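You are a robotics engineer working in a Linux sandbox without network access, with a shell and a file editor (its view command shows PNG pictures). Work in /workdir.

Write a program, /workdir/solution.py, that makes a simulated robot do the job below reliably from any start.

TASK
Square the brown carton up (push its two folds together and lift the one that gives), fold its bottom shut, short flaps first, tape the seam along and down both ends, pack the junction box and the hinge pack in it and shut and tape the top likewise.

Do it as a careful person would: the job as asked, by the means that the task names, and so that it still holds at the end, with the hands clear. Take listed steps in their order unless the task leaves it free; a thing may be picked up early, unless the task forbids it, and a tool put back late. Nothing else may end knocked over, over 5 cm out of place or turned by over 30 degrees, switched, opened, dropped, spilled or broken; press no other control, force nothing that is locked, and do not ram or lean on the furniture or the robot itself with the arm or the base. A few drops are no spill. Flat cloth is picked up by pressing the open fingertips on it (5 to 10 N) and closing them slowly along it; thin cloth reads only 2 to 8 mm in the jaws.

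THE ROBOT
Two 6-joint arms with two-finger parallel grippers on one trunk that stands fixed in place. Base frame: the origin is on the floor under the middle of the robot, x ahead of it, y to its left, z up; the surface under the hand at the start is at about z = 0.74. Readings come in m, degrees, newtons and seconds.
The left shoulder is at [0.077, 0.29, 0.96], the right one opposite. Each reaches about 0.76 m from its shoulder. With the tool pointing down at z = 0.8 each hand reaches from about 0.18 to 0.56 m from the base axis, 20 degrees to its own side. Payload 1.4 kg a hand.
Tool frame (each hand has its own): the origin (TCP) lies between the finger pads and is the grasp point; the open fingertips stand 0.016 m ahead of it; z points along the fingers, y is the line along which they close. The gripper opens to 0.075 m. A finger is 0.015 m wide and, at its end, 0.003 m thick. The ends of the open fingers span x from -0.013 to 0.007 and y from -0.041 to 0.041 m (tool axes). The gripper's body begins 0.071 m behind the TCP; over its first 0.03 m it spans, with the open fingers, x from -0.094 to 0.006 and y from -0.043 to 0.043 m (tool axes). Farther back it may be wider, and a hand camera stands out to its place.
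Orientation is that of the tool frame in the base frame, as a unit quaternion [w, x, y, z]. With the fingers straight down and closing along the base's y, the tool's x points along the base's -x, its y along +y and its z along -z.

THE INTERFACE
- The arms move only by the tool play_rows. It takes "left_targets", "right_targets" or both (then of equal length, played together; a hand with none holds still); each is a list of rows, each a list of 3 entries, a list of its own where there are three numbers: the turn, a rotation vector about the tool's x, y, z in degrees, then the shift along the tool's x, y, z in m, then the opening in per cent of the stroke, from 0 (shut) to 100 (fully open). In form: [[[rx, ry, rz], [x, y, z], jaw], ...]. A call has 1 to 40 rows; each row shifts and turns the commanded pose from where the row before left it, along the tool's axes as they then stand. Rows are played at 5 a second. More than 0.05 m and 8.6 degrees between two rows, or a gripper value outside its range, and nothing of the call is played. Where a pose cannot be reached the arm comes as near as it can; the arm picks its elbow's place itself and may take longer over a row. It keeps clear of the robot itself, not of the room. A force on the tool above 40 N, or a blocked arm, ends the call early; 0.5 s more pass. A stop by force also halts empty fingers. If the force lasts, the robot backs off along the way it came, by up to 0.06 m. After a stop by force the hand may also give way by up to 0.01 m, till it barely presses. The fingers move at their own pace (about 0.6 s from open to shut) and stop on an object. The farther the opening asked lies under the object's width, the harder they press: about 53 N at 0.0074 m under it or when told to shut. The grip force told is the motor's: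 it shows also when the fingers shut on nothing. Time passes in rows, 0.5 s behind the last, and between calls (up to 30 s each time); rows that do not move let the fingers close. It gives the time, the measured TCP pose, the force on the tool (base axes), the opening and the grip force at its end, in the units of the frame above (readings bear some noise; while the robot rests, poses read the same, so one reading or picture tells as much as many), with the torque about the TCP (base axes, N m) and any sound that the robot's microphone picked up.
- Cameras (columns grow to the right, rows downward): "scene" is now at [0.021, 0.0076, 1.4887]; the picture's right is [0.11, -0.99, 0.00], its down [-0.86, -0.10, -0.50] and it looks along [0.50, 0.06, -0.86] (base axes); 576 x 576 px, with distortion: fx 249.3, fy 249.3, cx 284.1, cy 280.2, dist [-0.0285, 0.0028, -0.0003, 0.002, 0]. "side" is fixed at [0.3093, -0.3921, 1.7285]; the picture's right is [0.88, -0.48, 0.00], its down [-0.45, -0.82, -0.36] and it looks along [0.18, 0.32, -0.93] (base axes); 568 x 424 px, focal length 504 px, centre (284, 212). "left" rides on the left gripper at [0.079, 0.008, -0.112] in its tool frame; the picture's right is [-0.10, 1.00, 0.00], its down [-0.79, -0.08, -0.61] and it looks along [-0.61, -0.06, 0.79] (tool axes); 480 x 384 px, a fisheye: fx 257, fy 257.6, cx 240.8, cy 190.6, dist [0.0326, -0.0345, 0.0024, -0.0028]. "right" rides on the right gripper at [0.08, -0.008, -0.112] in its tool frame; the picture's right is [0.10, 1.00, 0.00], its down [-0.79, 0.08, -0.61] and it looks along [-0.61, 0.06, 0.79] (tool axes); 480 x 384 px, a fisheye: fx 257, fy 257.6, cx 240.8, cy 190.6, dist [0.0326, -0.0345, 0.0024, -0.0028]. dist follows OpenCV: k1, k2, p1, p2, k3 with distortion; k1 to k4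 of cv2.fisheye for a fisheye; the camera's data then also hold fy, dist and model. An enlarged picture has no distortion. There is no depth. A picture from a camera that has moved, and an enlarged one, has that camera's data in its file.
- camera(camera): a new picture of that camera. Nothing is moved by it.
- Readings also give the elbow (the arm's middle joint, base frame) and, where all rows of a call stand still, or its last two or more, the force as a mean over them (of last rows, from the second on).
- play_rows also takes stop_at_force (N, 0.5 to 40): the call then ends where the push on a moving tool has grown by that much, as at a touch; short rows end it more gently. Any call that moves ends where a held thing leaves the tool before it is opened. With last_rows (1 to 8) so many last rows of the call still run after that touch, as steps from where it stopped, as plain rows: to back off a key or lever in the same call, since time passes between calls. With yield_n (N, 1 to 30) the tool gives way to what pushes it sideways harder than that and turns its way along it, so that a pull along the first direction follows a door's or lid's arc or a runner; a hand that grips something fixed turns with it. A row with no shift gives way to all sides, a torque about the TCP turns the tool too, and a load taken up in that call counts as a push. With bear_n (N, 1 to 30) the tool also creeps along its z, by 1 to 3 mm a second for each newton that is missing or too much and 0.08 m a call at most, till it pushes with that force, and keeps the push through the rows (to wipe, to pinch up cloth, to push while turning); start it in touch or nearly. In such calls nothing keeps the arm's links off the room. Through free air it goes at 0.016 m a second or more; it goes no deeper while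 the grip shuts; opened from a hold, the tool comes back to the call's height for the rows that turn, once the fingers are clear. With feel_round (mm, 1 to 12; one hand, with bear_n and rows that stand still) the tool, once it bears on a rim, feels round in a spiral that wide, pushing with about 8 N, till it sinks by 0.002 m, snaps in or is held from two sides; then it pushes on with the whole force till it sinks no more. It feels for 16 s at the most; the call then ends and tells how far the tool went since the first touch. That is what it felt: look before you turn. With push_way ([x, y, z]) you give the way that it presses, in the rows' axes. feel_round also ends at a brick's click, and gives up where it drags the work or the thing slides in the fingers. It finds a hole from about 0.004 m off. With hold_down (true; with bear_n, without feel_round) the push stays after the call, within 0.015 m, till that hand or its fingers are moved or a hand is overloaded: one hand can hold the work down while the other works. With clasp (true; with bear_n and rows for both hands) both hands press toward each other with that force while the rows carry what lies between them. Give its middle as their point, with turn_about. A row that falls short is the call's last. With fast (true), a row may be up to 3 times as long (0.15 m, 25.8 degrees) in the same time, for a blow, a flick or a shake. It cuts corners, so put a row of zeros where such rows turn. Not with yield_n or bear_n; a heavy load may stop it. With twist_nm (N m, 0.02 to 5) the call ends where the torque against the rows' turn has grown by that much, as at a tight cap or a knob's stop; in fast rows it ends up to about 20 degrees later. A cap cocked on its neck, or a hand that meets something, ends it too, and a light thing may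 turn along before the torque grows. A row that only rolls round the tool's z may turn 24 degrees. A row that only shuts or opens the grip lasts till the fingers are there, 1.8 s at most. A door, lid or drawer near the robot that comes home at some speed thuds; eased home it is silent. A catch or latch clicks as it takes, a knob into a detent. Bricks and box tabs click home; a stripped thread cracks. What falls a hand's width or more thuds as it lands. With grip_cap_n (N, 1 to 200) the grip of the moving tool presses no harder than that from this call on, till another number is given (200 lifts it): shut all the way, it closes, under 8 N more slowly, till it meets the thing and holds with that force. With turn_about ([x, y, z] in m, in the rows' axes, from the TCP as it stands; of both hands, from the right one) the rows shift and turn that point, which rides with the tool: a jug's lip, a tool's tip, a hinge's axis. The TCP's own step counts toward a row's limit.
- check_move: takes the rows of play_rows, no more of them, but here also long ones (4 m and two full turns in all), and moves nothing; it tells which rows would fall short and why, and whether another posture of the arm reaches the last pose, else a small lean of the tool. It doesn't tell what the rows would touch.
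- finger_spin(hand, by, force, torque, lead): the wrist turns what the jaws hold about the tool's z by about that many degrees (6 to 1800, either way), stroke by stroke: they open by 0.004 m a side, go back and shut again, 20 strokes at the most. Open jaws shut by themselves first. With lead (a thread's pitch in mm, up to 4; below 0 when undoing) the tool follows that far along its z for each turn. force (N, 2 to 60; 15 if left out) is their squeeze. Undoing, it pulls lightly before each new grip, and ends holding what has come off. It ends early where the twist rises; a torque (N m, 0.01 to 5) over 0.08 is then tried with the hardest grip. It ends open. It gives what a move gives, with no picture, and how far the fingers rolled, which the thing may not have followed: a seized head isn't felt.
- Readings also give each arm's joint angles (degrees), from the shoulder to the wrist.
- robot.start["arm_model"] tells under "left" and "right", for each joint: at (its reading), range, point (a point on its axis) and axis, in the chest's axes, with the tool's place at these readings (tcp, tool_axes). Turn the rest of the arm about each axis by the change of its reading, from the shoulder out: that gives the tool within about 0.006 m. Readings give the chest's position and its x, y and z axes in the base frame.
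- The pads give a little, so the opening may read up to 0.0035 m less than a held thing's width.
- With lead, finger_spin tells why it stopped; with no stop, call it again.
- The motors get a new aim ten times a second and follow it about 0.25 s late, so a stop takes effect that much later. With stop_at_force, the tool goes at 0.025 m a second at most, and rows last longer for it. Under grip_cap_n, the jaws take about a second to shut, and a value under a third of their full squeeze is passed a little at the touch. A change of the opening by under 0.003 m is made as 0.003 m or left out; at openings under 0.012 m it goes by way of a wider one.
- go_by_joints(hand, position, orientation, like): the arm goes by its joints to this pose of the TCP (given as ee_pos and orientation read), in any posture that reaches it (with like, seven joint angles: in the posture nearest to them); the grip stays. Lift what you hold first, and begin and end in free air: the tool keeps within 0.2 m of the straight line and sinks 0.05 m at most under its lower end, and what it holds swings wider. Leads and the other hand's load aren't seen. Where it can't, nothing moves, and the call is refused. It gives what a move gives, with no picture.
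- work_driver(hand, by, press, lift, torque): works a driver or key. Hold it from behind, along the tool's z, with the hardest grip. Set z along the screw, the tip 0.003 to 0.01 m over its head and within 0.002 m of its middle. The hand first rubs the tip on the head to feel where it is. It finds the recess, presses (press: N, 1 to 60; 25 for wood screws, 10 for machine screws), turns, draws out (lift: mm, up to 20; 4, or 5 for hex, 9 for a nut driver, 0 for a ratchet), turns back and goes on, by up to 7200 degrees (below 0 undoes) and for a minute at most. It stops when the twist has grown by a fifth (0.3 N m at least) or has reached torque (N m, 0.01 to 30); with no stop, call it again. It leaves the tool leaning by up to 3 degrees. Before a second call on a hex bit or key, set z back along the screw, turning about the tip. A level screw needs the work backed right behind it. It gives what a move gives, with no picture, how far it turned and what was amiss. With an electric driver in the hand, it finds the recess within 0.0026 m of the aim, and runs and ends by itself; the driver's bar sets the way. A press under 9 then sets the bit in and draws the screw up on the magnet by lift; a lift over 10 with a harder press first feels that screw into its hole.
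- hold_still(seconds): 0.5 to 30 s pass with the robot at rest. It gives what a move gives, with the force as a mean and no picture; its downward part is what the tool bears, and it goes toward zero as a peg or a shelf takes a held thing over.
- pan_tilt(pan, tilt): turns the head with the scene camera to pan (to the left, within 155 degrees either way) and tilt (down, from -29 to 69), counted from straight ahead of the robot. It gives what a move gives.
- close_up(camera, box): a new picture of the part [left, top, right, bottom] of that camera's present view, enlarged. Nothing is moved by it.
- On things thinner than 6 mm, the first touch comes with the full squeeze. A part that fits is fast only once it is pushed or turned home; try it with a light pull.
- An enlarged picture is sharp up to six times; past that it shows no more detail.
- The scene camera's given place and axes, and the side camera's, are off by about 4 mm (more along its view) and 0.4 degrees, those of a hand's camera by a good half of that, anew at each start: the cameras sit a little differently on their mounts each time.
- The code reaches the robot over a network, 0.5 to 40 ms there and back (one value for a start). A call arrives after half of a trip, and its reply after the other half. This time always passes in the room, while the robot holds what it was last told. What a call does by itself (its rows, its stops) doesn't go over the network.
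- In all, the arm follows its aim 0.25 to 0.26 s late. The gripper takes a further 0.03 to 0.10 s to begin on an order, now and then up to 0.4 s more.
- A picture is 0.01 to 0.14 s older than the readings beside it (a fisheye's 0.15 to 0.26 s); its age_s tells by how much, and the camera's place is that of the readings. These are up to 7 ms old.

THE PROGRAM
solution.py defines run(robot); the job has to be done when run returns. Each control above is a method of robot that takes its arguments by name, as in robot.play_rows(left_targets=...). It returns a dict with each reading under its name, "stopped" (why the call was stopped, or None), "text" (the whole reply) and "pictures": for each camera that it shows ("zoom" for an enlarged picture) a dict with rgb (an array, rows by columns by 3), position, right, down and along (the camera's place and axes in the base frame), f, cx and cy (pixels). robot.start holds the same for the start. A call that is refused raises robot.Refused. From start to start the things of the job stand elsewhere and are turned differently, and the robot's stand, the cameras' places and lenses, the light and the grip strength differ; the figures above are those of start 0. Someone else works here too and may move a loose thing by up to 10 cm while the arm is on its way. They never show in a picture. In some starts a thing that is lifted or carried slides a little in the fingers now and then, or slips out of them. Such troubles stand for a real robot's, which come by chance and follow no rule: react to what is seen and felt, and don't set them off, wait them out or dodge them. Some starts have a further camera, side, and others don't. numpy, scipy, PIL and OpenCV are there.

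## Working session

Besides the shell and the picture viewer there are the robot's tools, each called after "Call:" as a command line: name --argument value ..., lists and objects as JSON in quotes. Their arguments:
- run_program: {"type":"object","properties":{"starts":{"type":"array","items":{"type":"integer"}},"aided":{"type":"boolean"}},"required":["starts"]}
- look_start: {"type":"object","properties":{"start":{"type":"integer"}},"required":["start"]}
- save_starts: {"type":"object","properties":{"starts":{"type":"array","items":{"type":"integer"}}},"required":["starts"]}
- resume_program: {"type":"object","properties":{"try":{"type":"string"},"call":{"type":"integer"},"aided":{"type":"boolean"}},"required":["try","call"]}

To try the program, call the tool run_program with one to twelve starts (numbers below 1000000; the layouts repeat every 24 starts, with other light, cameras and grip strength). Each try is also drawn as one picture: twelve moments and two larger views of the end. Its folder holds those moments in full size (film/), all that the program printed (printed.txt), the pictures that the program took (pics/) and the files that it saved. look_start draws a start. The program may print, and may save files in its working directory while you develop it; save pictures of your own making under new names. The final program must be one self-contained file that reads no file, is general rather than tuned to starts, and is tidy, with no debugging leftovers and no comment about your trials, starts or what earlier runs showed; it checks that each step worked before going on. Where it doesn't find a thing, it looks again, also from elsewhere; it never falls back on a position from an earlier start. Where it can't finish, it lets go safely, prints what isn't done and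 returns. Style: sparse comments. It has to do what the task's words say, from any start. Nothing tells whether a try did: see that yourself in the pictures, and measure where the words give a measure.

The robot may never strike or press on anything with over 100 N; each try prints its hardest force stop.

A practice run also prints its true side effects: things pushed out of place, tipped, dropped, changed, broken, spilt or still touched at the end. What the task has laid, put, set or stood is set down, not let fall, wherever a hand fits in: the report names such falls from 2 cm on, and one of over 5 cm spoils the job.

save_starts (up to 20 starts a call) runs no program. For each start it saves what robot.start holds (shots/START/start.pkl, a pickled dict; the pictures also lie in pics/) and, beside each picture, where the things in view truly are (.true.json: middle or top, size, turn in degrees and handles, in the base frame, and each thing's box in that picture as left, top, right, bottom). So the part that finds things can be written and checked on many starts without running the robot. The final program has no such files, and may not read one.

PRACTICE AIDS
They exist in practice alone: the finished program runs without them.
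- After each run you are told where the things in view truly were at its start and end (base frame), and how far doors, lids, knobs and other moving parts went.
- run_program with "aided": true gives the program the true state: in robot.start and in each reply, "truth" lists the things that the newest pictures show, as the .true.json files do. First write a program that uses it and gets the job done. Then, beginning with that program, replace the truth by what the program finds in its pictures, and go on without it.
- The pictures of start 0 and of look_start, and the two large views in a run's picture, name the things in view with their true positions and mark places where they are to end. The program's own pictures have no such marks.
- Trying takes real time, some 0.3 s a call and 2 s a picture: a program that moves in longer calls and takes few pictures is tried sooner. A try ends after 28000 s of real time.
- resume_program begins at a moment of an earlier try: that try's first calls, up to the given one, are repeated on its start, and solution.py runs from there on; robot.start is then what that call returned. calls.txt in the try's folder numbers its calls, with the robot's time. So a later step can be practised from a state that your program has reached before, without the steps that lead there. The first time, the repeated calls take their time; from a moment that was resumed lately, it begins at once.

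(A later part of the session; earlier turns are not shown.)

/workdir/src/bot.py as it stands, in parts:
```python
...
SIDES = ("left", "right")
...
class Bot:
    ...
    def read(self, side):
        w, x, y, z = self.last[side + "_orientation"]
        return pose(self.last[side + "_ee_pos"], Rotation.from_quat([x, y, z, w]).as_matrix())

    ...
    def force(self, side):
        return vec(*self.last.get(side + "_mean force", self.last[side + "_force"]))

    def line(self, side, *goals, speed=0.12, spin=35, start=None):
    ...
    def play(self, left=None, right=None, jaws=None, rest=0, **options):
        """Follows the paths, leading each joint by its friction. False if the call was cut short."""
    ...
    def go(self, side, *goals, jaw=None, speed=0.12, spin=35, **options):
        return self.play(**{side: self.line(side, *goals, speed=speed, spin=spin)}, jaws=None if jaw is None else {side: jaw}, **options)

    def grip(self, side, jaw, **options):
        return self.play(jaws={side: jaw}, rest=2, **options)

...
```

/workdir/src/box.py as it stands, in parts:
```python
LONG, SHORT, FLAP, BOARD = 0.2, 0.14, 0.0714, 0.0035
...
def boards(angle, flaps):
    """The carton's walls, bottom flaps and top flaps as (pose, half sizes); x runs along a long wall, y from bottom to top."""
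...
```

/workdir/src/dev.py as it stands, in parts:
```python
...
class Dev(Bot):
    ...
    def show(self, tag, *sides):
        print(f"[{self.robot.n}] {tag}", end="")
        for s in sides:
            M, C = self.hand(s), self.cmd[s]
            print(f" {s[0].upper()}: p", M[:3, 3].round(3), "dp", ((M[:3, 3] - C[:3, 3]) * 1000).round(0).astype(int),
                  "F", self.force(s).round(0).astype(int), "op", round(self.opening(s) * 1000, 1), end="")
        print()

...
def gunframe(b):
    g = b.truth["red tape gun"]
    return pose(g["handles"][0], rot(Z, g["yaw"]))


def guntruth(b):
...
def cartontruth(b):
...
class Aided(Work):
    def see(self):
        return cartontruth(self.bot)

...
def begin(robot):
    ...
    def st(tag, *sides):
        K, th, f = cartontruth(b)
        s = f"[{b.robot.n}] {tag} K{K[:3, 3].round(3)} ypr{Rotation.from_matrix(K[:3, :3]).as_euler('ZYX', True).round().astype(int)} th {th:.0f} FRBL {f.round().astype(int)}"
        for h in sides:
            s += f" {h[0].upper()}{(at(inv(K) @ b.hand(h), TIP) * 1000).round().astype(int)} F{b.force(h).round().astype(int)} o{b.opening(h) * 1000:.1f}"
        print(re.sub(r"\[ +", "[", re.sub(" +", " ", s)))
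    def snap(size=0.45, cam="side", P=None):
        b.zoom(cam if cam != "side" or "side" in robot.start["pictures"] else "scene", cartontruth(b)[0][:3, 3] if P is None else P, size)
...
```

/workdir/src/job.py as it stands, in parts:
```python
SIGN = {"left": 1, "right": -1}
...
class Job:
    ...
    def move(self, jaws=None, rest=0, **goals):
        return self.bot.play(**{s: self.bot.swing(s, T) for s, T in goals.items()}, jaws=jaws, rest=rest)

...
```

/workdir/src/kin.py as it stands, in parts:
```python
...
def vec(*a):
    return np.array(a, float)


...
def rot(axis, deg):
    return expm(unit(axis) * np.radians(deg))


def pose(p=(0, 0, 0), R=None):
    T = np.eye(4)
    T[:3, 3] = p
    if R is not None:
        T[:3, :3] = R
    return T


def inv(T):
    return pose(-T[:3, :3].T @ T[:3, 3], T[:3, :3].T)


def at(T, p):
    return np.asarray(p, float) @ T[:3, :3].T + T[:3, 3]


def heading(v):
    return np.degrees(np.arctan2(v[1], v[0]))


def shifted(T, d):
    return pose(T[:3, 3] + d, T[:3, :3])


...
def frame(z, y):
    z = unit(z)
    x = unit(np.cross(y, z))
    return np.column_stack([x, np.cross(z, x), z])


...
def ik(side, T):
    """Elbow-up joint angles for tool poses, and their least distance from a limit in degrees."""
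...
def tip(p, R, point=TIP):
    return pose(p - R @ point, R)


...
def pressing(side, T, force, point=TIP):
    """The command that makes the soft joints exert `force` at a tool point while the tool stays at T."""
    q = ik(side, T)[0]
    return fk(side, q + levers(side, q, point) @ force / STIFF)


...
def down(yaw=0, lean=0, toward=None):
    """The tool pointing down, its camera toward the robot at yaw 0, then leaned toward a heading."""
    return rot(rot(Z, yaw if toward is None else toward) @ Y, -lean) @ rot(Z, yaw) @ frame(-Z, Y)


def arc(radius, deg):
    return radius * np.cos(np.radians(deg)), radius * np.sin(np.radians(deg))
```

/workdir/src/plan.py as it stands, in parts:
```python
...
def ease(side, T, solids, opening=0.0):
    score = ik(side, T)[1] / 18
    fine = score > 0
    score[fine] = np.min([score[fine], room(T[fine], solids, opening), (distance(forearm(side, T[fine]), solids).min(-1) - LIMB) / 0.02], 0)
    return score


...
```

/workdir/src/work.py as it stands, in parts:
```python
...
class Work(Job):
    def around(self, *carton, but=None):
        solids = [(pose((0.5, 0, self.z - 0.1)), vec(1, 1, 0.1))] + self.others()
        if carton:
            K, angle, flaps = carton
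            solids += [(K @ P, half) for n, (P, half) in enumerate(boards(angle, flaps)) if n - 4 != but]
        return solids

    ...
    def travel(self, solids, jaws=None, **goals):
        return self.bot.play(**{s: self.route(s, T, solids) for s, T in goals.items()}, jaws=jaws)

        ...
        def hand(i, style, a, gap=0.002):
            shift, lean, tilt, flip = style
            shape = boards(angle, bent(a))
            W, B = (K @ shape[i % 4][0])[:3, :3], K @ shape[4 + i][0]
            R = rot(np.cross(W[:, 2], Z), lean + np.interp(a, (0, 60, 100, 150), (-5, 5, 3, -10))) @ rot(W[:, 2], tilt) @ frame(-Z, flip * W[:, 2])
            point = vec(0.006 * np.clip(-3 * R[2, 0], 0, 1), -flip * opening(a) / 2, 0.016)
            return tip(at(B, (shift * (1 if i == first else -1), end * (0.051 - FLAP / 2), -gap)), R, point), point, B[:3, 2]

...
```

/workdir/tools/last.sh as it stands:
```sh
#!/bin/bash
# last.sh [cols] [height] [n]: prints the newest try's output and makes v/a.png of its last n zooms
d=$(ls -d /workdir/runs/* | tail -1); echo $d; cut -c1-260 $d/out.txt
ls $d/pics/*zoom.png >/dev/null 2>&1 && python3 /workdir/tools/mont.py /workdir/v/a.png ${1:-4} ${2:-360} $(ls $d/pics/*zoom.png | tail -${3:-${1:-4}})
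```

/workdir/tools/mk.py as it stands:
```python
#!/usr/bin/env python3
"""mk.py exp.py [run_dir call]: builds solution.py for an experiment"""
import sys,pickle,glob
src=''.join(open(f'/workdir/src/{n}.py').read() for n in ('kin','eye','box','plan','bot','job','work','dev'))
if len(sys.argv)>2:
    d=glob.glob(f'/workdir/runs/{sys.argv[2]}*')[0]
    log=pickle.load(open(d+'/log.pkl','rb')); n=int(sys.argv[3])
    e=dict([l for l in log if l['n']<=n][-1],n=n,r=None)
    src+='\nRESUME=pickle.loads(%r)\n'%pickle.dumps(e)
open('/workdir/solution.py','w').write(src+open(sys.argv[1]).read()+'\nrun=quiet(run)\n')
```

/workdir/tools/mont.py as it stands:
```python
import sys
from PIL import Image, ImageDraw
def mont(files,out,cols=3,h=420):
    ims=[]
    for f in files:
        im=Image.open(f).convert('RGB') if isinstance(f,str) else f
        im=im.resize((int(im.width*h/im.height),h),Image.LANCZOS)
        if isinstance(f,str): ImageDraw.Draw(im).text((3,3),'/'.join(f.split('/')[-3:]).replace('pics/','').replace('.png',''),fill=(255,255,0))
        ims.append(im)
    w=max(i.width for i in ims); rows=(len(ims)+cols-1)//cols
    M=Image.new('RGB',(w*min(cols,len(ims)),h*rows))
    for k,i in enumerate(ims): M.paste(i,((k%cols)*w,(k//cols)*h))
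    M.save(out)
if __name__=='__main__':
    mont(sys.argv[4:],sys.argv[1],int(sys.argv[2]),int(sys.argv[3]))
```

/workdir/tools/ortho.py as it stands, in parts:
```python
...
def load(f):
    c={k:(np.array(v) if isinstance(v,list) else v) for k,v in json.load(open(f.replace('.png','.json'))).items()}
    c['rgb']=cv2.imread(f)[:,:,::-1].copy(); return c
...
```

View /workdir/v/a.png

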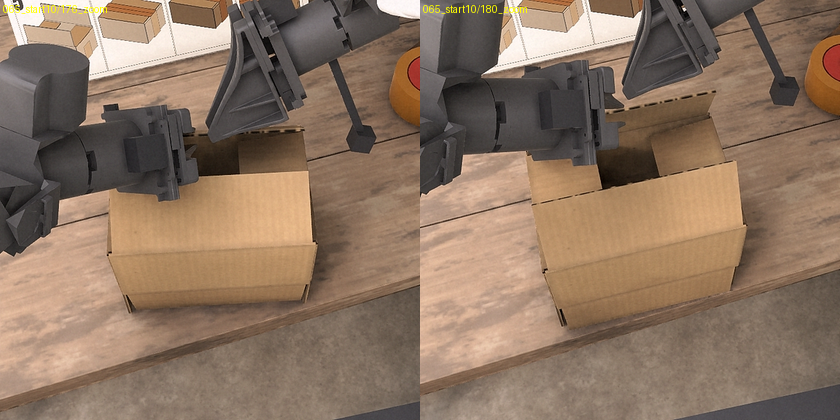

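```bash
cd /workdir; python3 - <<'E'
s=open('src/work.py').read().rstrip('\n')
s+='''

    def roll(self, K, angle, flaps, first, top=76):
        """Pinches the long flaps at opposite ends and rolls them in."""
        bot, end = self.bot, 1 if first > 3 else -1

        def bent(t):
            now = np.array(flaps, float)
            now[[first, first + 2]] += t * (top - now[[first, first + 2]])
            return now

        board = lambda i, t: K @ boards(angle, bent(t))[4 + i][0]
        options = [(tilt, flip) for tilt in range(30, 115, 5) for flip in (1, -1)]
        found = {}
        for s in SIDES:
            for i in (first, first + 2):
                k = np.sign(board(i, 0)[1, 0]) * SIGN[s]
                grips = np.array([pose((k * 0.088, end * (0.057 - FLAP / 2), 0), frame(-vec(k, end, 0) * (*arc(1, tilt)[::-1], 0), flip * Z)) for tilt, flip in options])
                score = np.min([ease(s, board(i, t) @ grips @ pose(-Z * back), self.around(K, angle, bent(t), but=i), wide)
                                for t, back, wide in ((0, 0.05, 0.04), (0, 0, 0.04), (0.3, 0, 0), (0.6, 0, 0), (0.9, 0, 0))], 0)
                score = np.minimum(score, 1) - [abs(tilt - 70) / 500 for tilt, _ in options]
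                found[s, i] = score.max(), i, grips[score.argmax()]; print(s, i, score.max(), options[score.argmax()])
        plan = max(({s: found[s, i] for s, i in zip(SIDES, share)} for share in ((first, first + 2), (first + 2, first))), key=lambda p: min(v[0] for v in p.values()))
        hands = lambda t, back=0.0: {s: board(i, t) @ G @ pose(-Z * back) for s, (_, i, G) in plan.items()}
        self.travel(self.around(K, angle, flaps), dict.fromkeys(SIDES, 53), **hands(0, 0.05))
        bot.play(**{s: bot.line(s, T, speed=0.06) for s, T in hands(0).items()}); st("ready", *SIDES)
        bot.play(jaws=dict.fromkeys(SIDES, 0), rest=2, grip_cap_n=45); st("pinch", *SIDES)
        for ts in np.linspace(0, 1, 16).reshape(4, 4):
            bot.play(**{s: [hands(t)[s] for t in ts] for s in SIDES}); st("roll", *SIDES)
        snap()
        self.robot.hold_still(seconds=5)
        bot.play(**{s: [hands(t)[s] for t in np.linspace(1, 0.55, 7)] for s in SIDES}); st("back", *SIDES)
        bot.play(jaws=dict.fromkeys(SIDES, 25), rest=1)
        bot.play(**{s: bot.line(s, T) for s, T in hands(0.55, 0.05).items()}); st("released", *SIDES)


'''
open('src/work.py','w').write(s)
E
cat > exp/e36.py <<'E'

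def run(robot):
    b,j=begin(robot)
    j.roll(*j.see(),0)
    snap()
E
python3 tools/mk.py exp/e36.py 060 108
```

```text
(no output)
```

Call:
resume_program --try "060_start10" --call 108 --aided true

```text
start 10: the program ran to its end; ended at 254 s after 14 calls; force stops 0; side effects: none; picture: runs/066_start10/film.png
truly, at the start (base frame, m): brown carton middle [0.485, -0.015, 0.75], turned -84.0 degrees; junction box middle [0.399, 0.188, 0.769], turned -84.0 degrees; brown carton inside top [0.446, -0.019, 0.822], turned -84.0 degrees; hinge pack middle [0.544, 0.283, 0.765], turned 23.0 degrees; brown carton right bottom flap middle [0.425, -0.192, 0.753], turned to -0.0 degrees (shut 90.0, open 0.0); red tape gun middle [0.555, -0.399, 0.777], turned 6.0 degrees; brown carton back bottom flap middle [0.418, -0.162, 0.759], turned to 0.0 degrees (shut 90.0, open 0.0); brown carton back wall middle [0.499, -0.154, 0.759], turned to 178.0 degrees (shut 90.0, open 0.0)
truly, at the end (base frame, m): brown carton middle [0.373, -0.015, 0.865], turned -106.0 degrees; junction box middle [0.392, 0.347, 0.769], turned -85.0 degrees; brown carton inside top [0.442, -0.035, 0.904], turned -106.0 degrees; hinge pack middle [0.544, 0.283, 0.765], turned 23.0 degrees; brown carton left bottom flap middle [0.459, 0.027, 0.908], turned to 87.9 degrees (shut 90.0, open 0.0); brown carton left wall middle [0.47, 0.06, 0.865], turned to 87.9 degrees (shut 90.0, open 0.0); brown carton right bottom flap middle [0.423, -0.102, 0.9], turned to 100.1 degrees (shut 90.0, open 0.0); brown carton front bottom flap middle [0.394, -0.021, 0.939], turned to 37.6 degrees (shut 90.0, open 0.0); brown carton right wall middle [0.412, -0.135, 0.865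], turned to 87.9 degrees (shut 90.0, open 0.0); brown carton back bottom flap middle [0.488, -0.054, 0.938], turned to 39.2 degrees (shut 90.0, open 0.0); brown carton left top flap middle [0.47, 0.061, 0.787], turned to -1.2 degrees (shut 90.0, open 0.0); brown carton back wall middle [0.509, -0.06, 0.865], turned to 92.1 degrees (shut 90.0, open 0.0); brown carton right top flap middle [0.412, -0.134, 0.787], turned to 1.1 degrees (shut 90.0, open 0.0); brown carton front top flap middle [0.373, -0.015, 0.784], turned to -0.5 degrees (shut 90.0, open 0.0); brown carton back top flap middle [0.509, -0.06, 0.784], turned to 0.4 degrees (shut 90.0, open 0.0); red tape gun middle [0.555, -0.399, 0.777], turned 6.0 degrees
truly, parts that move: brown carton right bottom flap turns from 90 (shut) to 0 (open) degrees: -0 at the start, -0 to 100.4 on the way, 100.1 at the end; brown carton back bottom flap turns from 90 (shut) to 0 (open) degrees: 0 at the start, -6.9 to 74.6 on the way, 39.2 at the end; brown carton back wall turns from 90 (shut) to 0 (open) degrees: 178 at the start, 90.2 to 178 on the way, 92.1 at the end; brown carton front bottom flap turns from 90 (shut) to 0 (open) degrees: -1.5 at the start, -1.5 to 67.1 on the way, 37.6 at the end; brown carton left bottom flap turns from 90 (shut) to 0 (open) degrees: 87.1 at the start, 87 to 88.4 on the way, 87.9 at the end; brown carton left wall turns from 90 (shut) to 0 (open) degrees: 87.3 at the start, 87.3 to 89.8 on the way, 87.9 at the end; brown carton right wall turns from 90 (shut) to 0 (open) degrees: 87.3 at the start, 87.3 to 89.8 on the way, 87.9 at the end; brown carton left top flap turns from 90 (shut) to 0 (open) degrees: -1.2 at the start, -1.2 to -1.2 on the way, -1.2 at the end
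```

```bash
cd /workdir; tools/last.sh 2 420
```

```text
/workdir/runs/066_start10
left 0 0.08884518609783987 (80, 1)
left 2 0.4810266089542961 (70, 1)
right 0 -0.023577725364487812 (85, -1)
right 2 0.7612869954776944 (70, -1)
[110] ready K[0.438 -0.051 0.865] ypr[-96 0 -90] th 87 FRBL [-2 100 -6 87 2 1 1 -1] L[-72 -98 -77] F[2 -1 1] o40.0 R[79 -92 76] F[4 -1 0] o39.7
[111] pinch K[0.432 -0.051 0.865] ypr[-96 0 -90] th 88 FRBL [-1 100 -7 87 2 1 1 -1] L[-72 -99 -69] F[1 1 1] o2.6 R[78 -91 85] F[3 -1 -1] o2.6
[112] roll K[0.429 -0.056 0.866] ypr[-97 0 -91] th 90 FRBL [12 100 8 87 2 1 1 -1] L[-73 -97 -56] F[-5 0 1] o2.6 R[74 -91 73] F[4 -3 0] o2.6
[113] roll K[0.428 -0.056 0.865] ypr[-97 0 -90] th 90 FRBL [33 100 29 87 2 1 1 -1] L[-73 -89 -37] F[-6 -1 0] o2.6 R[75 -84 58] F[5 -2 1] o2.6
[114] roll K[0.429 -0.056 0.865] ypr[-98 0 -90] th 90 FRBL [54 100 51 87 1 1 2 -1] L[-73 -74 -23] F[-5 0 -1] o2.6 R[75 -73 46] F[1 -1 2] o2.6
!! limit left -15.6 [-14.  71. -47. 104.  87.  52.]
[115] roll K[0.445 -0.06 0.865] ypr[-101 0 -90] th 89 FRBL [67 100 74 88 -5 1 4 -1] L[-70 -75 -16] F[-9 4 8] o2.6 R[75 -56 38] F[2 -1 3] o2.6
[119] back K[0.43 -0.048 0.87 ] ypr[-98 0 -91] th 88 FRBL [40 100 39 88 -1 1 0 -1] L[-71 -86 -33] F[3 1 -1] o2.6 R[80 -80 52] F[0 0 0] o2.6
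!! limit left -8.3 [ -8.  51. -26.  96.  81.  80.]
[121] released K[0.442 -0.035 0.865] ypr[-106 0 -90] th 88 FRBL [38 100 39 88 0 1 0 -1] L[-102 -78 -26] F[-6 -2 0] o18.6 R[135 -97 55] F[0 1 -2] o18.6
```

View /workdir/v/a.png

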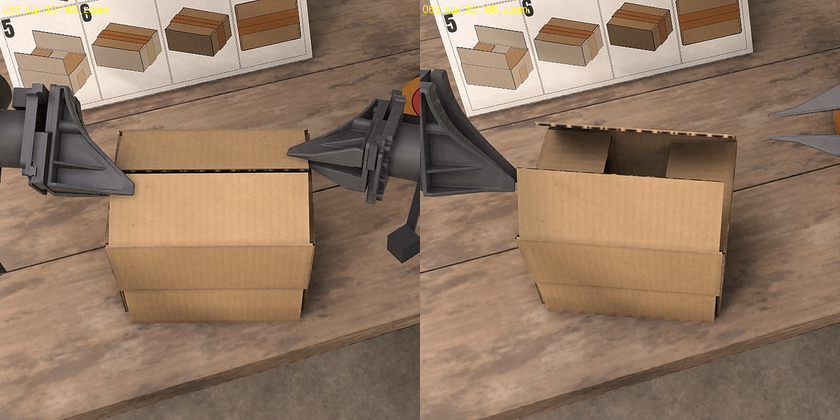

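```bash
cd /workdir; cat > exp/e37.py <<'E'

def run(robot):
    b,j=begin(robot)
    K,th,f=j.see(); yaw=heading(K[:3,0]); W=K[:3,2]
    b.go("left",shifted(b.hand("left"),-K[:3,0]*0.03),shifted(b.hand("left"),-K[:3,0]*0.04+Z*0.06))
    K,th,f=j.see(); yaw=heading(K[:3,0]); W=K[:3,2]
    R=down(yaw,45)
    P=lambda h: tip(at(K,(-0.07,-0.0474-h,0)),R,vec(0.006,0,0.016))
    print(ik("left",P(0)))
    G=gunframe(b); gy=heading(G[:3,0]); Rg=down(gy,10); p=at(G,[-0.005,0,0])
    j.travel(j.around(K,th,f),dict(left=100,right=100),left=P(0.08),right=pose(p+Z*0.1,Rg))
    b.go("left",P(0.03),speed=0.04); st("on","left")
    b.go("left",pressing("left",P(0.015),-Z*6),speed=0.04,jaw=75); st("on","left")
    b.go("left",pressing("left",P(0.0),-Z*12),speed=0.04,jaw=50,rest=2); st("on","left")
    snap()
    b.go("right",pose(p,Rg),speed=0.06)
    b.grip("right",0,grip_cap_n=5)
    for h in (0.05,0.1,0.15,0.2,0.27):
        b.go("right",pose(p+Z*h-X*h*0.15,down(gy)),speed=0.06)
    b.grip("right",0,grip_cap_n=200); b.show("grip","right"); st("gun","left")
    print((inv(b.hand("right"))@guntruth(b)).round(3))
    snap(0.8)
E
python3 tools/mk.py exp/e37.py 066 121
```

```text
(no output)
```

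Call:
resume_program --try "066_start10" --call 121 --aided true

```text
start 10: the program ran to its end; ended at 281 s after 16 calls; force stops 0; side effects: carton back bottom is still touched; carton front bottom is still touched; tape gun is still touched; picture: runs/067_start10/film.png
truly, at the start (base frame, m): brown carton middle [0.485, -0.015, 0.75], turned -84.0 degrees; junction box middle [0.399, 0.188, 0.769], turned -84.0 degrees; brown carton inside top [0.446, -0.019, 0.822], turned -84.0 degrees; hinge pack middle [0.544, 0.283, 0.765], turned 23.0 degrees; brown carton right bottom flap middle [0.425, -0.192, 0.753], turned to -0.0 degrees (shut 90.0, open 0.0); red tape gun middle [0.555, -0.399, 0.777], turned 6.0 degrees; brown carton back bottom flap middle [0.418, -0.162, 0.759], turned to 0.0 degrees (shut 90.0, open 0.0); brown carton back wall middle [0.499, -0.154, 0.759], turned to 178.0 degrees (shut 90.0, open 0.0)
truly, at the end (base frame, m): brown carton middle [0.374, -0.014, 0.865], turned -107.0 degrees; junction box middle [0.392, 0.347, 0.769], turned -85.0 degrees; brown carton inside top [0.442, -0.035, 0.904], turned -107.0 degrees; hinge pack middle [0.544, 0.283, 0.765], turned 23.0 degrees; brown carton left bottom flap middle [0.46, 0.027, 0.905], turned to 93.3 degrees (shut 90.0, open 0.0); brown carton left wall middle [0.471, 0.06, 0.865], turned to 87.9 degrees (shut 90.0, open 0.0); brown carton front bottom flap middle [0.408, -0.025, 0.911], turned to 89.6 degrees (shut 90.0, open 0.0); brown carton back bottom flap middle [0.476, -0.05, 0.91], turned to 90.7 degrees (shut 90.0, open 0.0); brown carton back wall middle [0.51, -0.06, 0.865], turned to 92.1 degrees (shut 90.0, open 0.0); brown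 carton left top flap middle [0.471, 0.061, 0.787], turned to -1.2 degrees (shut 90.0, open 0.0); brown carton right bottom flap middle [0.424, -0.101, 0.9], turned to 100.1 degrees (shut 90.0, open 0.0); red tape gun middle [0.499, -0.453, 0.903], turned -95.0 degrees; brown carton front top flap middle [0.373, -0.014, 0.784], turned to -0.4 degrees (shut 90.0, open 0.0); brown carton back top flap middle [0.509, -0.06, 0.784], turned to 1.8 degrees (shut 90.0, open 0.0); brown carton right wall middle [0.413, -0.135, 0.865], turned to 87.9 degrees (shut 90.0, open 0.0); brown carton right top flap middle [0.413, -0.134, 0.787], turned to 1.1 degrees (shut 90.0, open 0.0)
truly, parts that move: brown carton right bottom flap turns from 90 (shut) to 0 (open) degrees: -0 at the start, -0 to 100.4 on the way, 100.1 at the end; brown carton back bottom flap turns from 90 (shut) to 0 (open) degrees: 0 at the start, -6.9 to 90.7 on the way, 90.7 at the end; brown carton back wall turns from 90 (shut) to 0 (open) degrees: 178 at the start, 90.2 to 178 on the way, 92.1 at the end; brown carton front bottom flap turns from 90 (shut) to 0 (open) degrees: -1.5 at the start, -1.5 to 89.6 on the way, 89.6 at the end; brown carton left bottom flap turns from 90 (shut) to 0 (open) degrees: 87.1 at the start, 87 to 93.3 on the way, 93.3 at the end; brown carton left wall turns from 90 (shut) to 0 (open) degrees: 87.3 at the start, 87.3 to 89.8 on the way, 87.9 at the end; brown carton right wall turns from 90 (shut) to 0 (open) degrees: 87.3 at the start, 87.3 to 89.8 on the way, 87.9 at the end; brown carton left top flap turns from 90 (shut) to 0 (open) degrees: -1.2 at the start, -1.2 to -1.2 on the way, -1.2 at the end
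```

```bash
cd /workdir; tools/last.sh 2 420
```

```text
/workdir/runs/067_start10
!! limit left -40.7 [ -3.  63. -58. 129.  79. 103.]
(array([-0.3943,  0.7694, -0.5313,  1.2261,  0.7797,  1.4197]), np.float64(17.329418431067445))
!! limit left -5.0 [-23.  50. -59.  93.  45.  81.]
[124] on K[0.44 -0.034 0.865] ypr[-106 0 -90] th 88 FRBL [40 100 45 88 1 1 0 -1] L[-64 -89 1] F[5 -1 4] o74.9
[125] on K[0.441 -0.034 0.865] ypr[-107 0 -90] th 88 FRBL [66 100 70 89 1 1 1 -1] L[-64 -65 0] F[-2 1 9] o55.0
[126] on K[0.442 -0.035 0.865] ypr[-107 0 -90] th 88 FRBL [89 100 91 93 0 1 2 -1] L[-66 -46 -6] F[1 0 17] o36.5
!! limit right -18.6 [-17.  42. -59. 107.  -0. -23.]
!! limit right -18.6 [-17.  42. -59. 107.  -0. -23.]
[136] grip R: p [ 0.497 -0.453  1.038] dp [ 79 -27  -9] F [ 2  0 -4] op 21.8
[136] gun K[0.443 -0.035 0.865] ypr[-107 0 -90] th 88 FRBL [90 100 91 93 0 1 2 -1] L[-66 -45 -6] F[0 0 17] o36.8
[[ 0.311  0.126 -0.942  0.008]
 [ 0.022  0.99   0.14   0.001]
 [ 0.95  -0.065  0.305  0.04 ]
 [ 0.     0.     0.     1.   ]]
```

View /workdir/v/a.png

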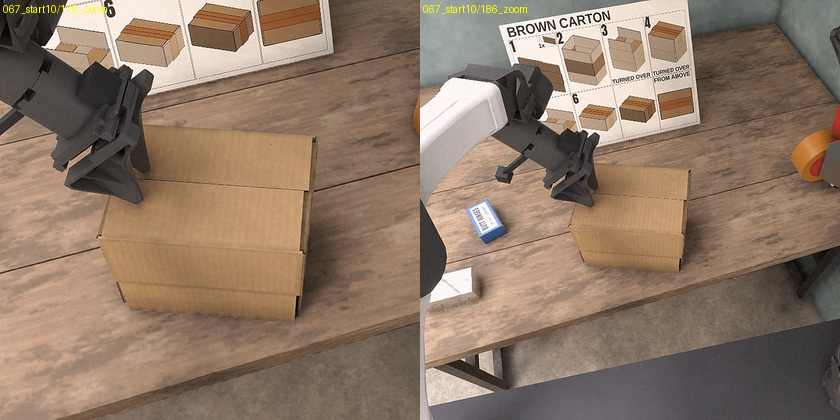

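```bash
cd /workdir; cat >> src/dev.py <<'E'
GROL = vec(0.2345, -0.0335, 0)


def GR(h, a):
    x = vec(np.cos(np.radians(a)), 0, -np.sin(np.radians(a))); y = vec(-x[2], 0, x[0])
    return rot(Z, h) @ np.column_stack([x, y, np.cross(x, y)])


def gst(b, tag):
    st(tag, "left"); G = guntruth(b); K = cartontruth(b)[0]
    print("      roller", (at(inv(K) @ G, GROL) * 1000).round(), "head", np.degrees(np.arctan2(G[0, 2], -G[1, 2])).round(), "alpha", np.degrees(np.arctan2(-G[2, 0], G[2, 1])).round(), "tilt", b.truth["red tape gun"]["tilt"], "F", b.force("right").round(),
          "" if "red tape gun" in b.fresh else "STALE", [(n, {k: v for k, v in t.items() if k != "box"}) for n, t in b.truth.items() if "tape" in n and "gun" not in n])


E
cat > exp/e38.py <<'E'

def run(robot):
    b,j=begin(robot)
    K,th,f=j.see(); h=heading(-K[:3,0])
    H=[inv(b.hand("right"))@guntruth(b)]
    b.load["right"]=(3.0,at(H[0],(0.11,0.015,0)))
    T=lambda u,d,a: tip(at(K,(u,-0.0474+d,0)),GR(h,a),GROL)@inv(H[0])
    pr=lambda u,d,a,F: pressing("right",T(u,d,a),F,at(H[0],GROL))
    U=K[:3,0]
    for x in ((0,-0.06,25),(0,-0.012,25),(0.1,-0.012,25),(0.116,0.05,25),(0.116,0.05,55)): print(x,np.degrees(ik("right",T(*x))[0]).round(),ik("right",T(*x))[1])
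    b.cmd["right"]=b.hand("right")
    j.move(right=T(0.12,-0.07,25))
    for d in (-0.05,-0.035):
        b.go("right",T(0.01,d,25),rest=2); gst(b,"over")
        H[0]=inv(b.cmd["right"])@guntruth(b)
    b.go("right",T(0,-0.012,25),speed=0.04); gst(b,"touch")
    b.go("right",pr(0,-0.012,25,-Z*7),speed=0.05,rest=4); gst(b,"press")
    snap(0.3)
    b.play(right=[pr(u,-0.012,25,-Z*7) for u in np.arange(0,0.051,0.005)]); gst(b,"mid")
    b.play(right=[pr(u,-0.012,25,-Z*7) for u in np.arange(0.05,0.101,0.005)]); gst(b,"end")
    snap(0.3); snap(0.3,"scene")
E
python3 tools/mk.py exp/e38.py 067 136
```

```text
(no output)
```

Call:
resume_program --try "067_start10" --call 136 --aided true

```text
start 10: the program ran to its end; ended at 297 s after 11 calls; force stops 0; side effects: carton back bottom is still touched; carton front bottom is still touched; tape gun is still touched; picture: runs/068_start10/film.png
truly, at the start (base frame, m): brown carton middle [0.485, -0.015, 0.75], turned -84.0 degrees; junction box middle [0.399, 0.188, 0.769], turned -84.0 degrees; brown carton inside top [0.446, -0.019, 0.822], turned -84.0 degrees; hinge pack middle [0.544, 0.283, 0.765], turned 23.0 degrees; brown carton right bottom flap middle [0.425, -0.192, 0.753], turned to -0.0 degrees (shut 90.0, open 0.0); red tape gun middle [0.555, -0.399, 0.777], turned 6.0 degrees; brown carton back bottom flap middle [0.418, -0.162, 0.759], turned to 0.0 degrees (shut 90.0, open 0.0); brown carton back wall middle [0.499, -0.154, 0.759], turned to 178.0 degrees (shut 90.0, open 0.0)
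truly, at the end (base frame, m): brown carton middle [0.375, -0.015, 0.865], turned -107.0 degrees; junction box middle [0.392, 0.347, 0.769], turned -85.0 degrees; brown carton inside top [0.444, -0.035, 0.904], turned -107.0 degrees; hinge pack middle [0.544, 0.283, 0.765], turned 23.0 degrees; brown carton left bottom flap middle [0.461, 0.026, 0.904], turned to 93.6 degrees (shut 90.0, open 0.0); brown carton left wall middle [0.472, 0.06, 0.865], turned to 87.9 degrees (shut 90.0, open 0.0); brown carton front bottom flap middle [0.409, -0.025, 0.91], turned to 90.5 degrees (shut 90.0, open 0.0); brown carton back bottom flap middle [0.477, -0.05, 0.91], turned to 90.7 degrees (shut 90.0, open 0.0); brown carton back wall middle [0.511, -0.06, 0.865], turned to 92.1 degrees (shut 90.0, open 0.0); brown carton left top flap middle [0.473, 0.061, 0.787], turned to -1.2 degrees (shut 90.0, open 0.0); brown carton right bottom flap middle [0.425, -0.102, 0.9], turned to 100.1 degrees (shut 90.0, open 0.0); red tape gun middle [0.377, -0.231, 1.028], turned 75.0 degrees; brown carton front top flap middle [0.374, -0.015, 0.784], turned to -1.5 degrees (shut 90.0, open 0.0); brown carton back top flap middle [0.51, -0.06, 0.784], turned to 2.9 degrees (shut 90.0, open 0.0); brown carton right wall middle [0.414, -0.135, 0.865], turned to 87.9 degrees (shut 90.0, open 0.0); brown carton right top flap middle [0.414, -0.135, 0.787], turned to 1.1 degrees (shut 90.0, open 0.0)
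truly, parts that move: brown carton right bottom flap turns from 90 (shut) to 0 (open) degrees: -0 at the start, -0 to 100.1 on the way, 100.1 at the end; brown carton back bottom flap turns from 90 (shut) to 0 (open) degrees: 0 at the start, 0 to 90.7 on the way, 90.7 at the end; brown carton back wall turns from 90 (shut) to 0 (open) degrees: 178 at the start, 92.1 to 178 on the way, 92.1 at the end; brown carton left bottom flap turns from 90 (shut) to 0 (open) degrees: 87.9 at the start, 87.9 to 93.6 on the way, 93.6 at the end; brown carton left wall turns from 90 (shut) to 0 (open) degrees: 87.9 at the start, 87.9 to 87.9 on the way, 87.9 at the end; brown carton front bottom flap turns from 90 (shut) to 0 (open) degrees: 37.6 at the start, 37.6 to 90.5 on the way, 90.5 at the end; brown carton right wall turns from 90 (shut) to 0 (open) degrees: 87.9 at the start, 87.9 to 87.9 on the way, 87.9 at the end; brown carton left top flap turns from 90 (shut) to 0 (open) degrees: -1.2 at the start, -1.2 to -1.2 on the way, -1.2 at the end
```

```bash
cd /workdir; tools/last.sh 3 420
```

```text
/workdir/runs/068_start10
(0, -0.06, 25) [-22.  -5.  10.  59. -59.  29.] 28.905533973509957
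(0, -0.012, 25) [-22.  -6.  21.  48. -59.  29.] 28.906596497653513
(0.1, -0.012, 25) [-41.   9.   4.  85. -62. -10.] 3.4184206706866727
(0.116, 0.05, 25) [-44.  14.  13.  76. -62. -16.] 11.98683007767636
(0.116, 0.05, 55) [-12.  -1.  -7.  75. -28.  24.] 12.54074718834256
!! limit right -16.9 [-44.  15. -15. 105. -62. -17.]
[138] over K[0.443 -0.035 0.865] ypr[-107 0 -90] th 88 FRBL [90 100 91 93 0 1 2 -1] L[-66 -46 -6] F[0 0 17] o36.8
      roller [ 24. -88. -10.] head 71.0 alpha 27.0 tilt 98 F [ 2. -2. -2.]  []
[139] over K[0.443 -0.035 0.865] ypr[-107 0 -90] th 88 FRBL [90 100 91 93 0 1 2 -1] L[-66 -46 -6] F[0 0 17] o36.8
      roller [ 17. -71.   5.] head 72.0 alpha 26.0 tilt 91 F [ 2. -3. -3.]  []
[140] touch K[0.443 -0.035 0.865] ypr[-107 0 -90] th 88 FRBL [90 100 91 93 0 1 2 -1] L[-66 -46 -6] F[0 -1 17] o36.8
      roller [ -0. -60.  -3.] head 74.0 alpha 25.0 tilt 90 F [ 2. -3. -3.]  []
   >> 141 ['heard: rip']
[141] press K[0.444 -0.035 0.865] ypr[-106 0 -90] th 88 FRBL [90 100 91 94 -2 1 3 -1] L[-65 -45 -6] F[0 1 16] o37.1
      roller [ -0. -58.  -3.] head 74.0 alpha 25.0 tilt 90 F [-1. -1.  4.]  []
   >> 144 ['heard: rip, rip']
[144] mid K[0.444 -0.035 0.865] ypr[-106 0 -90] th 88 FRBL [90 100 91 94 -2 1 3 -1] L[-65 -45 -6] F[0 0 16] o37.1
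      roller [ 50. -58.  -3.] head 74.0 alpha 25.0 tilt 90 F [-1.  3.  1.]  []
   >> 145 ['heard: rip, rip']
[145] end K[0.444 -0.035 0.865] ypr[-106 0 -90] th 88 FRBL [90 100 91 94 -2 1 3 -1] L[-65 -45 -6] F[0 1 16] o37.1
      roller [100. -58. -11.] head 76.0 alpha 25.0 tilt 89 F [-1.  3.  1.]  []
```

View /workdir/v/a.png

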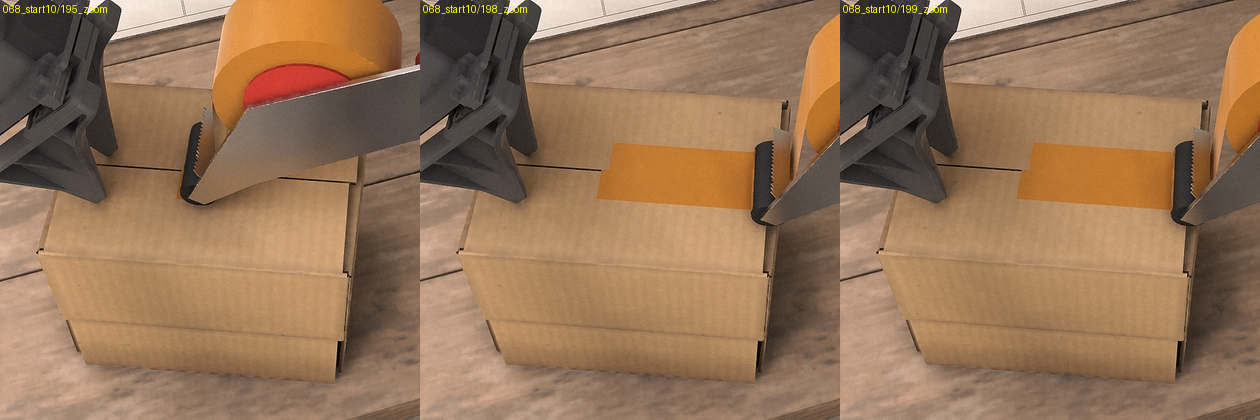

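```bash
cd /workdir; cat > exp/g.py <<'E'

def gunsetup(robot):
    b,j=begin(robot)
    K,th,f=j.see(); h=heading(-K[:3,0])
    H=[inv(b.hand("right"))@guntruth(b)] if not hasattr(j,"H") else [j.H]
    j.H=H[0]
    b.load["right"]=(3.0,at(H[0],(0.11,0.015,0)))
    T=lambda u,d,a,w=0,dh=0: tip(at(K,(u,-0.0474+d,w)),GR(h+dh,a),GROL)@inv(H[0])
    pr=lambda u,d,a,F,w=0,dh=0: pressing("right",T(u,d,a,w,dh),F,at(H[0],GROL))
    return b,j,K,K[:3,0],T,pr
E
cat exp/g.py - > exp/e39.py <<'E'

def run(robot):
    b,j,K,U,T,pr=gunsetup(robot)
    b.play(right=[pr(0.1015+0.012*np.sin(t),-0.012*np.cos(t),25,-(Z*np.cos(t)+U*np.sin(t))*4) for t in np.linspace(0,np.pi/2,5)],left=[pressing("left",b.cmd["left"],U*f) for f in np.linspace(0,3,5)]); gst(b,"edge")
    for d0 in (0,0.02,0.04,0.06):
        b.play(right=[pr(0.1135,d,25,-U*4) for d in np.linspace(d0+0.005,d0+0.02,4)]); gst(b,"down")
        if d0 in (0.02,0.06): snap(0.3)
    for a in (35,45,55,65):
        b.play(right=[pr(0.1135,0.08,x,-U*4) for x in np.linspace(a-8,a,5)]); gst(b,"cut")
    snap(0.3)
    b.play(right=b.line("right",T(0.16,0.06,60),speed=0.05),left=[pressing("left",b.cmd["left"],-U*3)]); gst(b,"off")
    b.go("right",T(0.22,0.06,60)); gst(b,"off")
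    snap(0.3)
    b.go("left",shifted(b.hand("left"),Z*0.05),speed=0.05,rest=10); gst(b,"free")
    snap(0.3)
E
python3 tools/mk.py exp/e39.py 068 145
```

```text
(no output)
```

Call:
resume_program --try "068_start10" --call 145 --aided true

```text
start 10: the program ran to its end; ended at 319 s after 18 calls; force stops 0; side effects: tape gun is still touched; picture: runs/069_start10/film.png
truly, at the start (base frame, m): brown carton middle [0.485, -0.015, 0.75], turned -84.0 degrees; junction box middle [0.399, 0.188, 0.769], turned -84.0 degrees; brown carton inside top [0.446, -0.019, 0.822], turned -84.0 degrees; hinge pack middle [0.544, 0.283, 0.765], turned 23.0 degrees; brown carton right bottom flap middle [0.425, -0.192, 0.753], turned to -0.0 degrees (shut 90.0, open 0.0); red tape gun middle [0.555, -0.399, 0.777], turned 6.0 degrees; brown carton back bottom flap middle [0.418, -0.162, 0.759], turned to 0.0 degrees (shut 90.0, open 0.0); brown carton back wall middle [0.499, -0.154, 0.759], turned to 178.0 degrees (shut 90.0, open 0.0)
truly, at the end (base frame, m): brown carton middle [0.374, -0.009, 0.865], turned -105.0 degrees; junction box middle [0.392, 0.347, 0.769], turned -85.0 degrees; brown carton inside top [0.443, -0.028, 0.904], turned -105.0 degrees; hinge pack middle [0.544, 0.283, 0.765], turned 23.0 degrees; brown carton left bottom flap middle [0.459, 0.034, 0.905], turned to 93.4 degrees (shut 90.0, open 0.0); brown carton front bottom flap middle [0.409, -0.019, 0.91], turned to 90.5 degrees (shut 90.0, open 0.0); brown carton back bottom flap middle [0.477, -0.042, 0.91], turned to 90.7 degrees (shut 90.0, open 0.0); brown carton left wall middle [0.469, 0.068, 0.865], turned to 87.9 degrees (shut 90.0, open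 0.0); brown carton back wall middle [0.512, -0.051, 0.865], turned to 92.1 degrees (shut 90.0, open 0.0); red tape gun middle [0.375, -0.279, 0.99], turned 74.0 degrees; brown carton right bottom flap middle [0.427, -0.095, 0.9], turned to 100.1 degrees (shut 90.0, open 0.0); brown carton left top flap middle [0.47, 0.069, 0.787], turned to -1.2 degrees (shut 90.0, open 0.0); brown carton right wall middle [0.416, -0.129, 0.865], turned to 87.9 degrees (shut 90.0, open 0.0); brown carton front top flap middle [0.374, -0.01, 0.784], turned to 0.4 degrees (shut 90.0, open 0.0); brown carton back top flap middle [0.511, -0.051, 0.784], turned to 1.1 degrees (shut 90.0, open 0.0); brown carton right top flap middle [0.416, -0.128, 0.787], turned to 1.1 degrees (shut 90.0, open 0.0)
truly, parts that move: brown carton right bottom flap turns from 90 (shut) to 0 (open) degrees: -0 at the start, -0 to 100.1 on the way, 100.1 at the end; brown carton back bottom flap turns from 90 (shut) to 0 (open) degrees: 0 at the start, 0 to 90.7 on the way, 90.7 at the end; brown carton back wall turns from 90 (shut) to 0 (open) degrees: 178 at the start, 92.1 to 178 on the way, 92.1 at the end; brown carton left bottom flap turns from 90 (shut) to 0 (open) degrees: 93.3 at the start, 93.3 to 93.6 on the way, 93.4 at the end; brown carton left wall turns from 90 (shut) to 0 (open) degrees: 87.9 at the start, 87.9 to 87.9 on the way, 87.9 at the end; brown carton front bottom flap turns from 90 (shut) to 0 (open) degrees: 89.6 at the start, 89.6 to 90.5 on the way, 90.5 at the end; brown carton left top flap turns from 90 (shut) to 0 (open) degrees: -1.2 at the start, -1.2 to -1.2 on the way, -1.2 at the end; brown carton front top flap turns from 90 (shut) to 0 (open) degrees: -0.4 at the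 start, -1.9 to 0.4 on the way, 0.4 at the end
```

```bash
cd /workdir; tools/last.sh 5 360
```

```text
/workdir/runs/069_start10
[146] edge K[0.444 -0.035 0.865] ypr[-107 0 -90] th 88 FRBL [90 100 91 94 -2 1 3 -1] L[-62 -46 -7] F[0 3 16] o37.1
      roller [ 98. -60.  -7.] head 74.0 alpha 22.0 tilt 92 F [ 1. -1. -3.]  []
[147] down K[0.444 -0.035 0.865] ypr[-107 0 -90] th 88 FRBL [90 100 91 94 -2 1 3 -1] L[-63 -46 -7] F[-1 4 14] o37.1
      roller [ 88. -60. -18.] head 74.0 alpha 20.0 tilt 94 F [-0.  1. -2.]  []
[148] down K[0.444 -0.035 0.865] ypr[-107 0 -90] th 88 FRBL [90 100 91 94 -2 1 3 -1] L[-63 -46 -7] F[1 4 14] o37.1
      roller [ 79. -59. -11.] head 73.0 alpha 17.0 tilt 94 F [-0.  0. -1.]  []
[151] down K[0.444 -0.035 0.865] ypr[-107 0 -90] th 88 FRBL [90 100 91 94 -2 1 3 -1] L[-63 -46 -7] F[-2 4 14] o37.1
      roller [ 71. -61.  -9.] head 72.0 alpha 14.0 tilt 95 F [0. 1. 0.]  []
   >> 152 ['heard: rip']
[152] down K[0.444 -0.035 0.865] ypr[-107 0 -90] th 88 FRBL [90 100 91 94 -2 1 3 -1] L[-62 -46 -7] F[0 3 13] o37.1
      roller [ 65. -60.  -3.] head 71.0 alpha 12.0 tilt 95 F [-0. -0.  0.]  []
   >> 154 ['heard: rip']
[154] cut K[0.444 -0.035 0.865] ypr[-107 0 -90] th 88 FRBL [90 100 91 94 -2 1 3 -1] L[-62 -46 -7] F[-1 3 13] o37.1
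      roller [ 51. -57. -13.] head 74.0 alpha 21.0 tilt 92 F [-0. -1. -1.]  []
[155] cut K[0.444 -0.035 0.865] ypr[-107 0 -90] th 88 FRBL [90 100 91 94 -2 1 3 -1] L[-62 -46 -7] F[0 4 13] o37.1
      roller [ 28. -59. -26.] head 77.0 alpha 30.0 tilt 91 F [-1. -1. -1.]  []
[156] cut K[0.444 -0.035 0.865] ypr[-107 0 -90] th 88 FRBL [90 100 91 94 -2 1 3 -1] L[-62 -46 -7] F[0 2 13] o37.1
      roller [  5. -60. -31.] head 78.0 alpha 38.0 tilt 90 F [-2.  0. -0.]  []
   >> 157 ['heard: snap, rip']
[157] cut K[0.444 -0.035 0.865] ypr[-107 0 -90] th 88 FRBL [90 100 91 94 -2 1 3 -1] L[-62 -46 -7] F[0 3 13] o37.1
      roller [-20. -59. -14.] head 79.0 alpha 47.0 tilt 88 F [-3. -1.  1.]  []
   >> 159 ['heard: rip, rip']
[159] off K[0.444 -0.035 0.865] ypr[-107 0 -90] th 88 FRBL [90 100 91 94 -2 1 3 -1] L[-66 -46 -7] F[-1 -1 14] o37.1
      roller [ 71. -60.  11.] head 75.0 alpha 47.0 tilt 86 F [1. 2. 4.]  []
   >> 160 ['heard: snap']
[160] off K[0.444 -0.035 0.865] ypr[-107 0 -90] th 88 FRBL [90 100 91 94 -2 1 3 -1] L[-66 -46 -7] F[0 0 14] o37.1
      roller [227.  20.   8.] head 73.0 alpha 60.0 tilt 90 F [-1.  0. -5.]  []
[162] free K[0.443 -0.028 0.865] ypr[-105 0 -90] th 88 FRBL [90 100 91 93 0 1 1 -1] L[-61 -93 -6] F[-6 1 -2] o37.1
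      roller [236.  23.  -1.] head 74.0 alpha 61.0 tilt 90 F [-0.  0. -5.]  []
```

View /workdir/v/a.png

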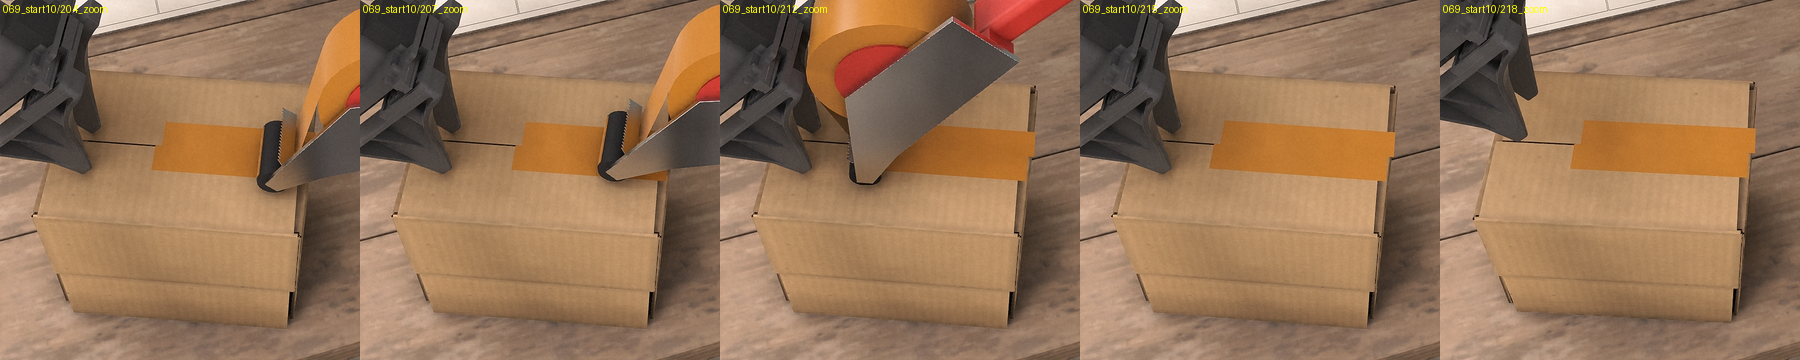

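```bash
cd /workdir; cat exp/g.py - > exp/e40.py <<'E'

def run(robot):
    b,j,K,U,T,pr=gunsetup(robot)
    b.go("right",T(0.16,0.07,20),T(0.135,0.07,20),rest=1); gst(b,"near")
    for u in (0.125,0.118,0.111,0.104,0.097):
        b.go("right",T(u,0.07,20),speed=0.03,rest=1); gst(b,f"in {u}")
    for d in (0.055,0.04,0.025):
        b.go("right",T(0.097,d,20),speed=0.03,rest=1); gst(b,f"up {d}")
    b.go("right",T(0.16,0.0,20)); gst(b,"off")
    snap(0.25,"right",at(K,(0.1,0,0)))
    b.go("right",T(0.14,-0.05,20),T(0,-0.05,25)); gst(b,"over")
    b.go("left",shifted(b.hand("left"),Z*0.03),shifted(b.hand("left"),Z*0.05-U*0.1))
    b.go("right",T(-0.07,-0.04,25)); gst(b,"over")
    for d in (-0.025,-0.02,-0.015,-0.01,-0.005,0,0.005,0.01):
        b.go("right",T(-0.07,d,25),speed=0.03,rest=1); gst(b,f"dn {d}")
        if "rip" in b.last["text"]: break
    for d in (-0.005,-0.015,-0.025,-0.035,-0.05,-0.07):
        b.go("right",T(-0.07,d,25),speed=0.03,rest=1); gst(b,f"up {d}")
    snap(0.25)
E
sed -i 's/    st(tag, "left"); G = guntruth(b); K = cartontruth(b)\[0\]/    G = guntruth(b); K, th, f = cartontruth(b)/; s/    print("      roller",/    print(b.robot.n, tag, "K", K[:3, 3].round(3), round(heading(K[:3, 0])), "roller",/' src/dev.py
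python3 tools/mk.py exp/e40.py 069 160
```

```text
(no output)
```

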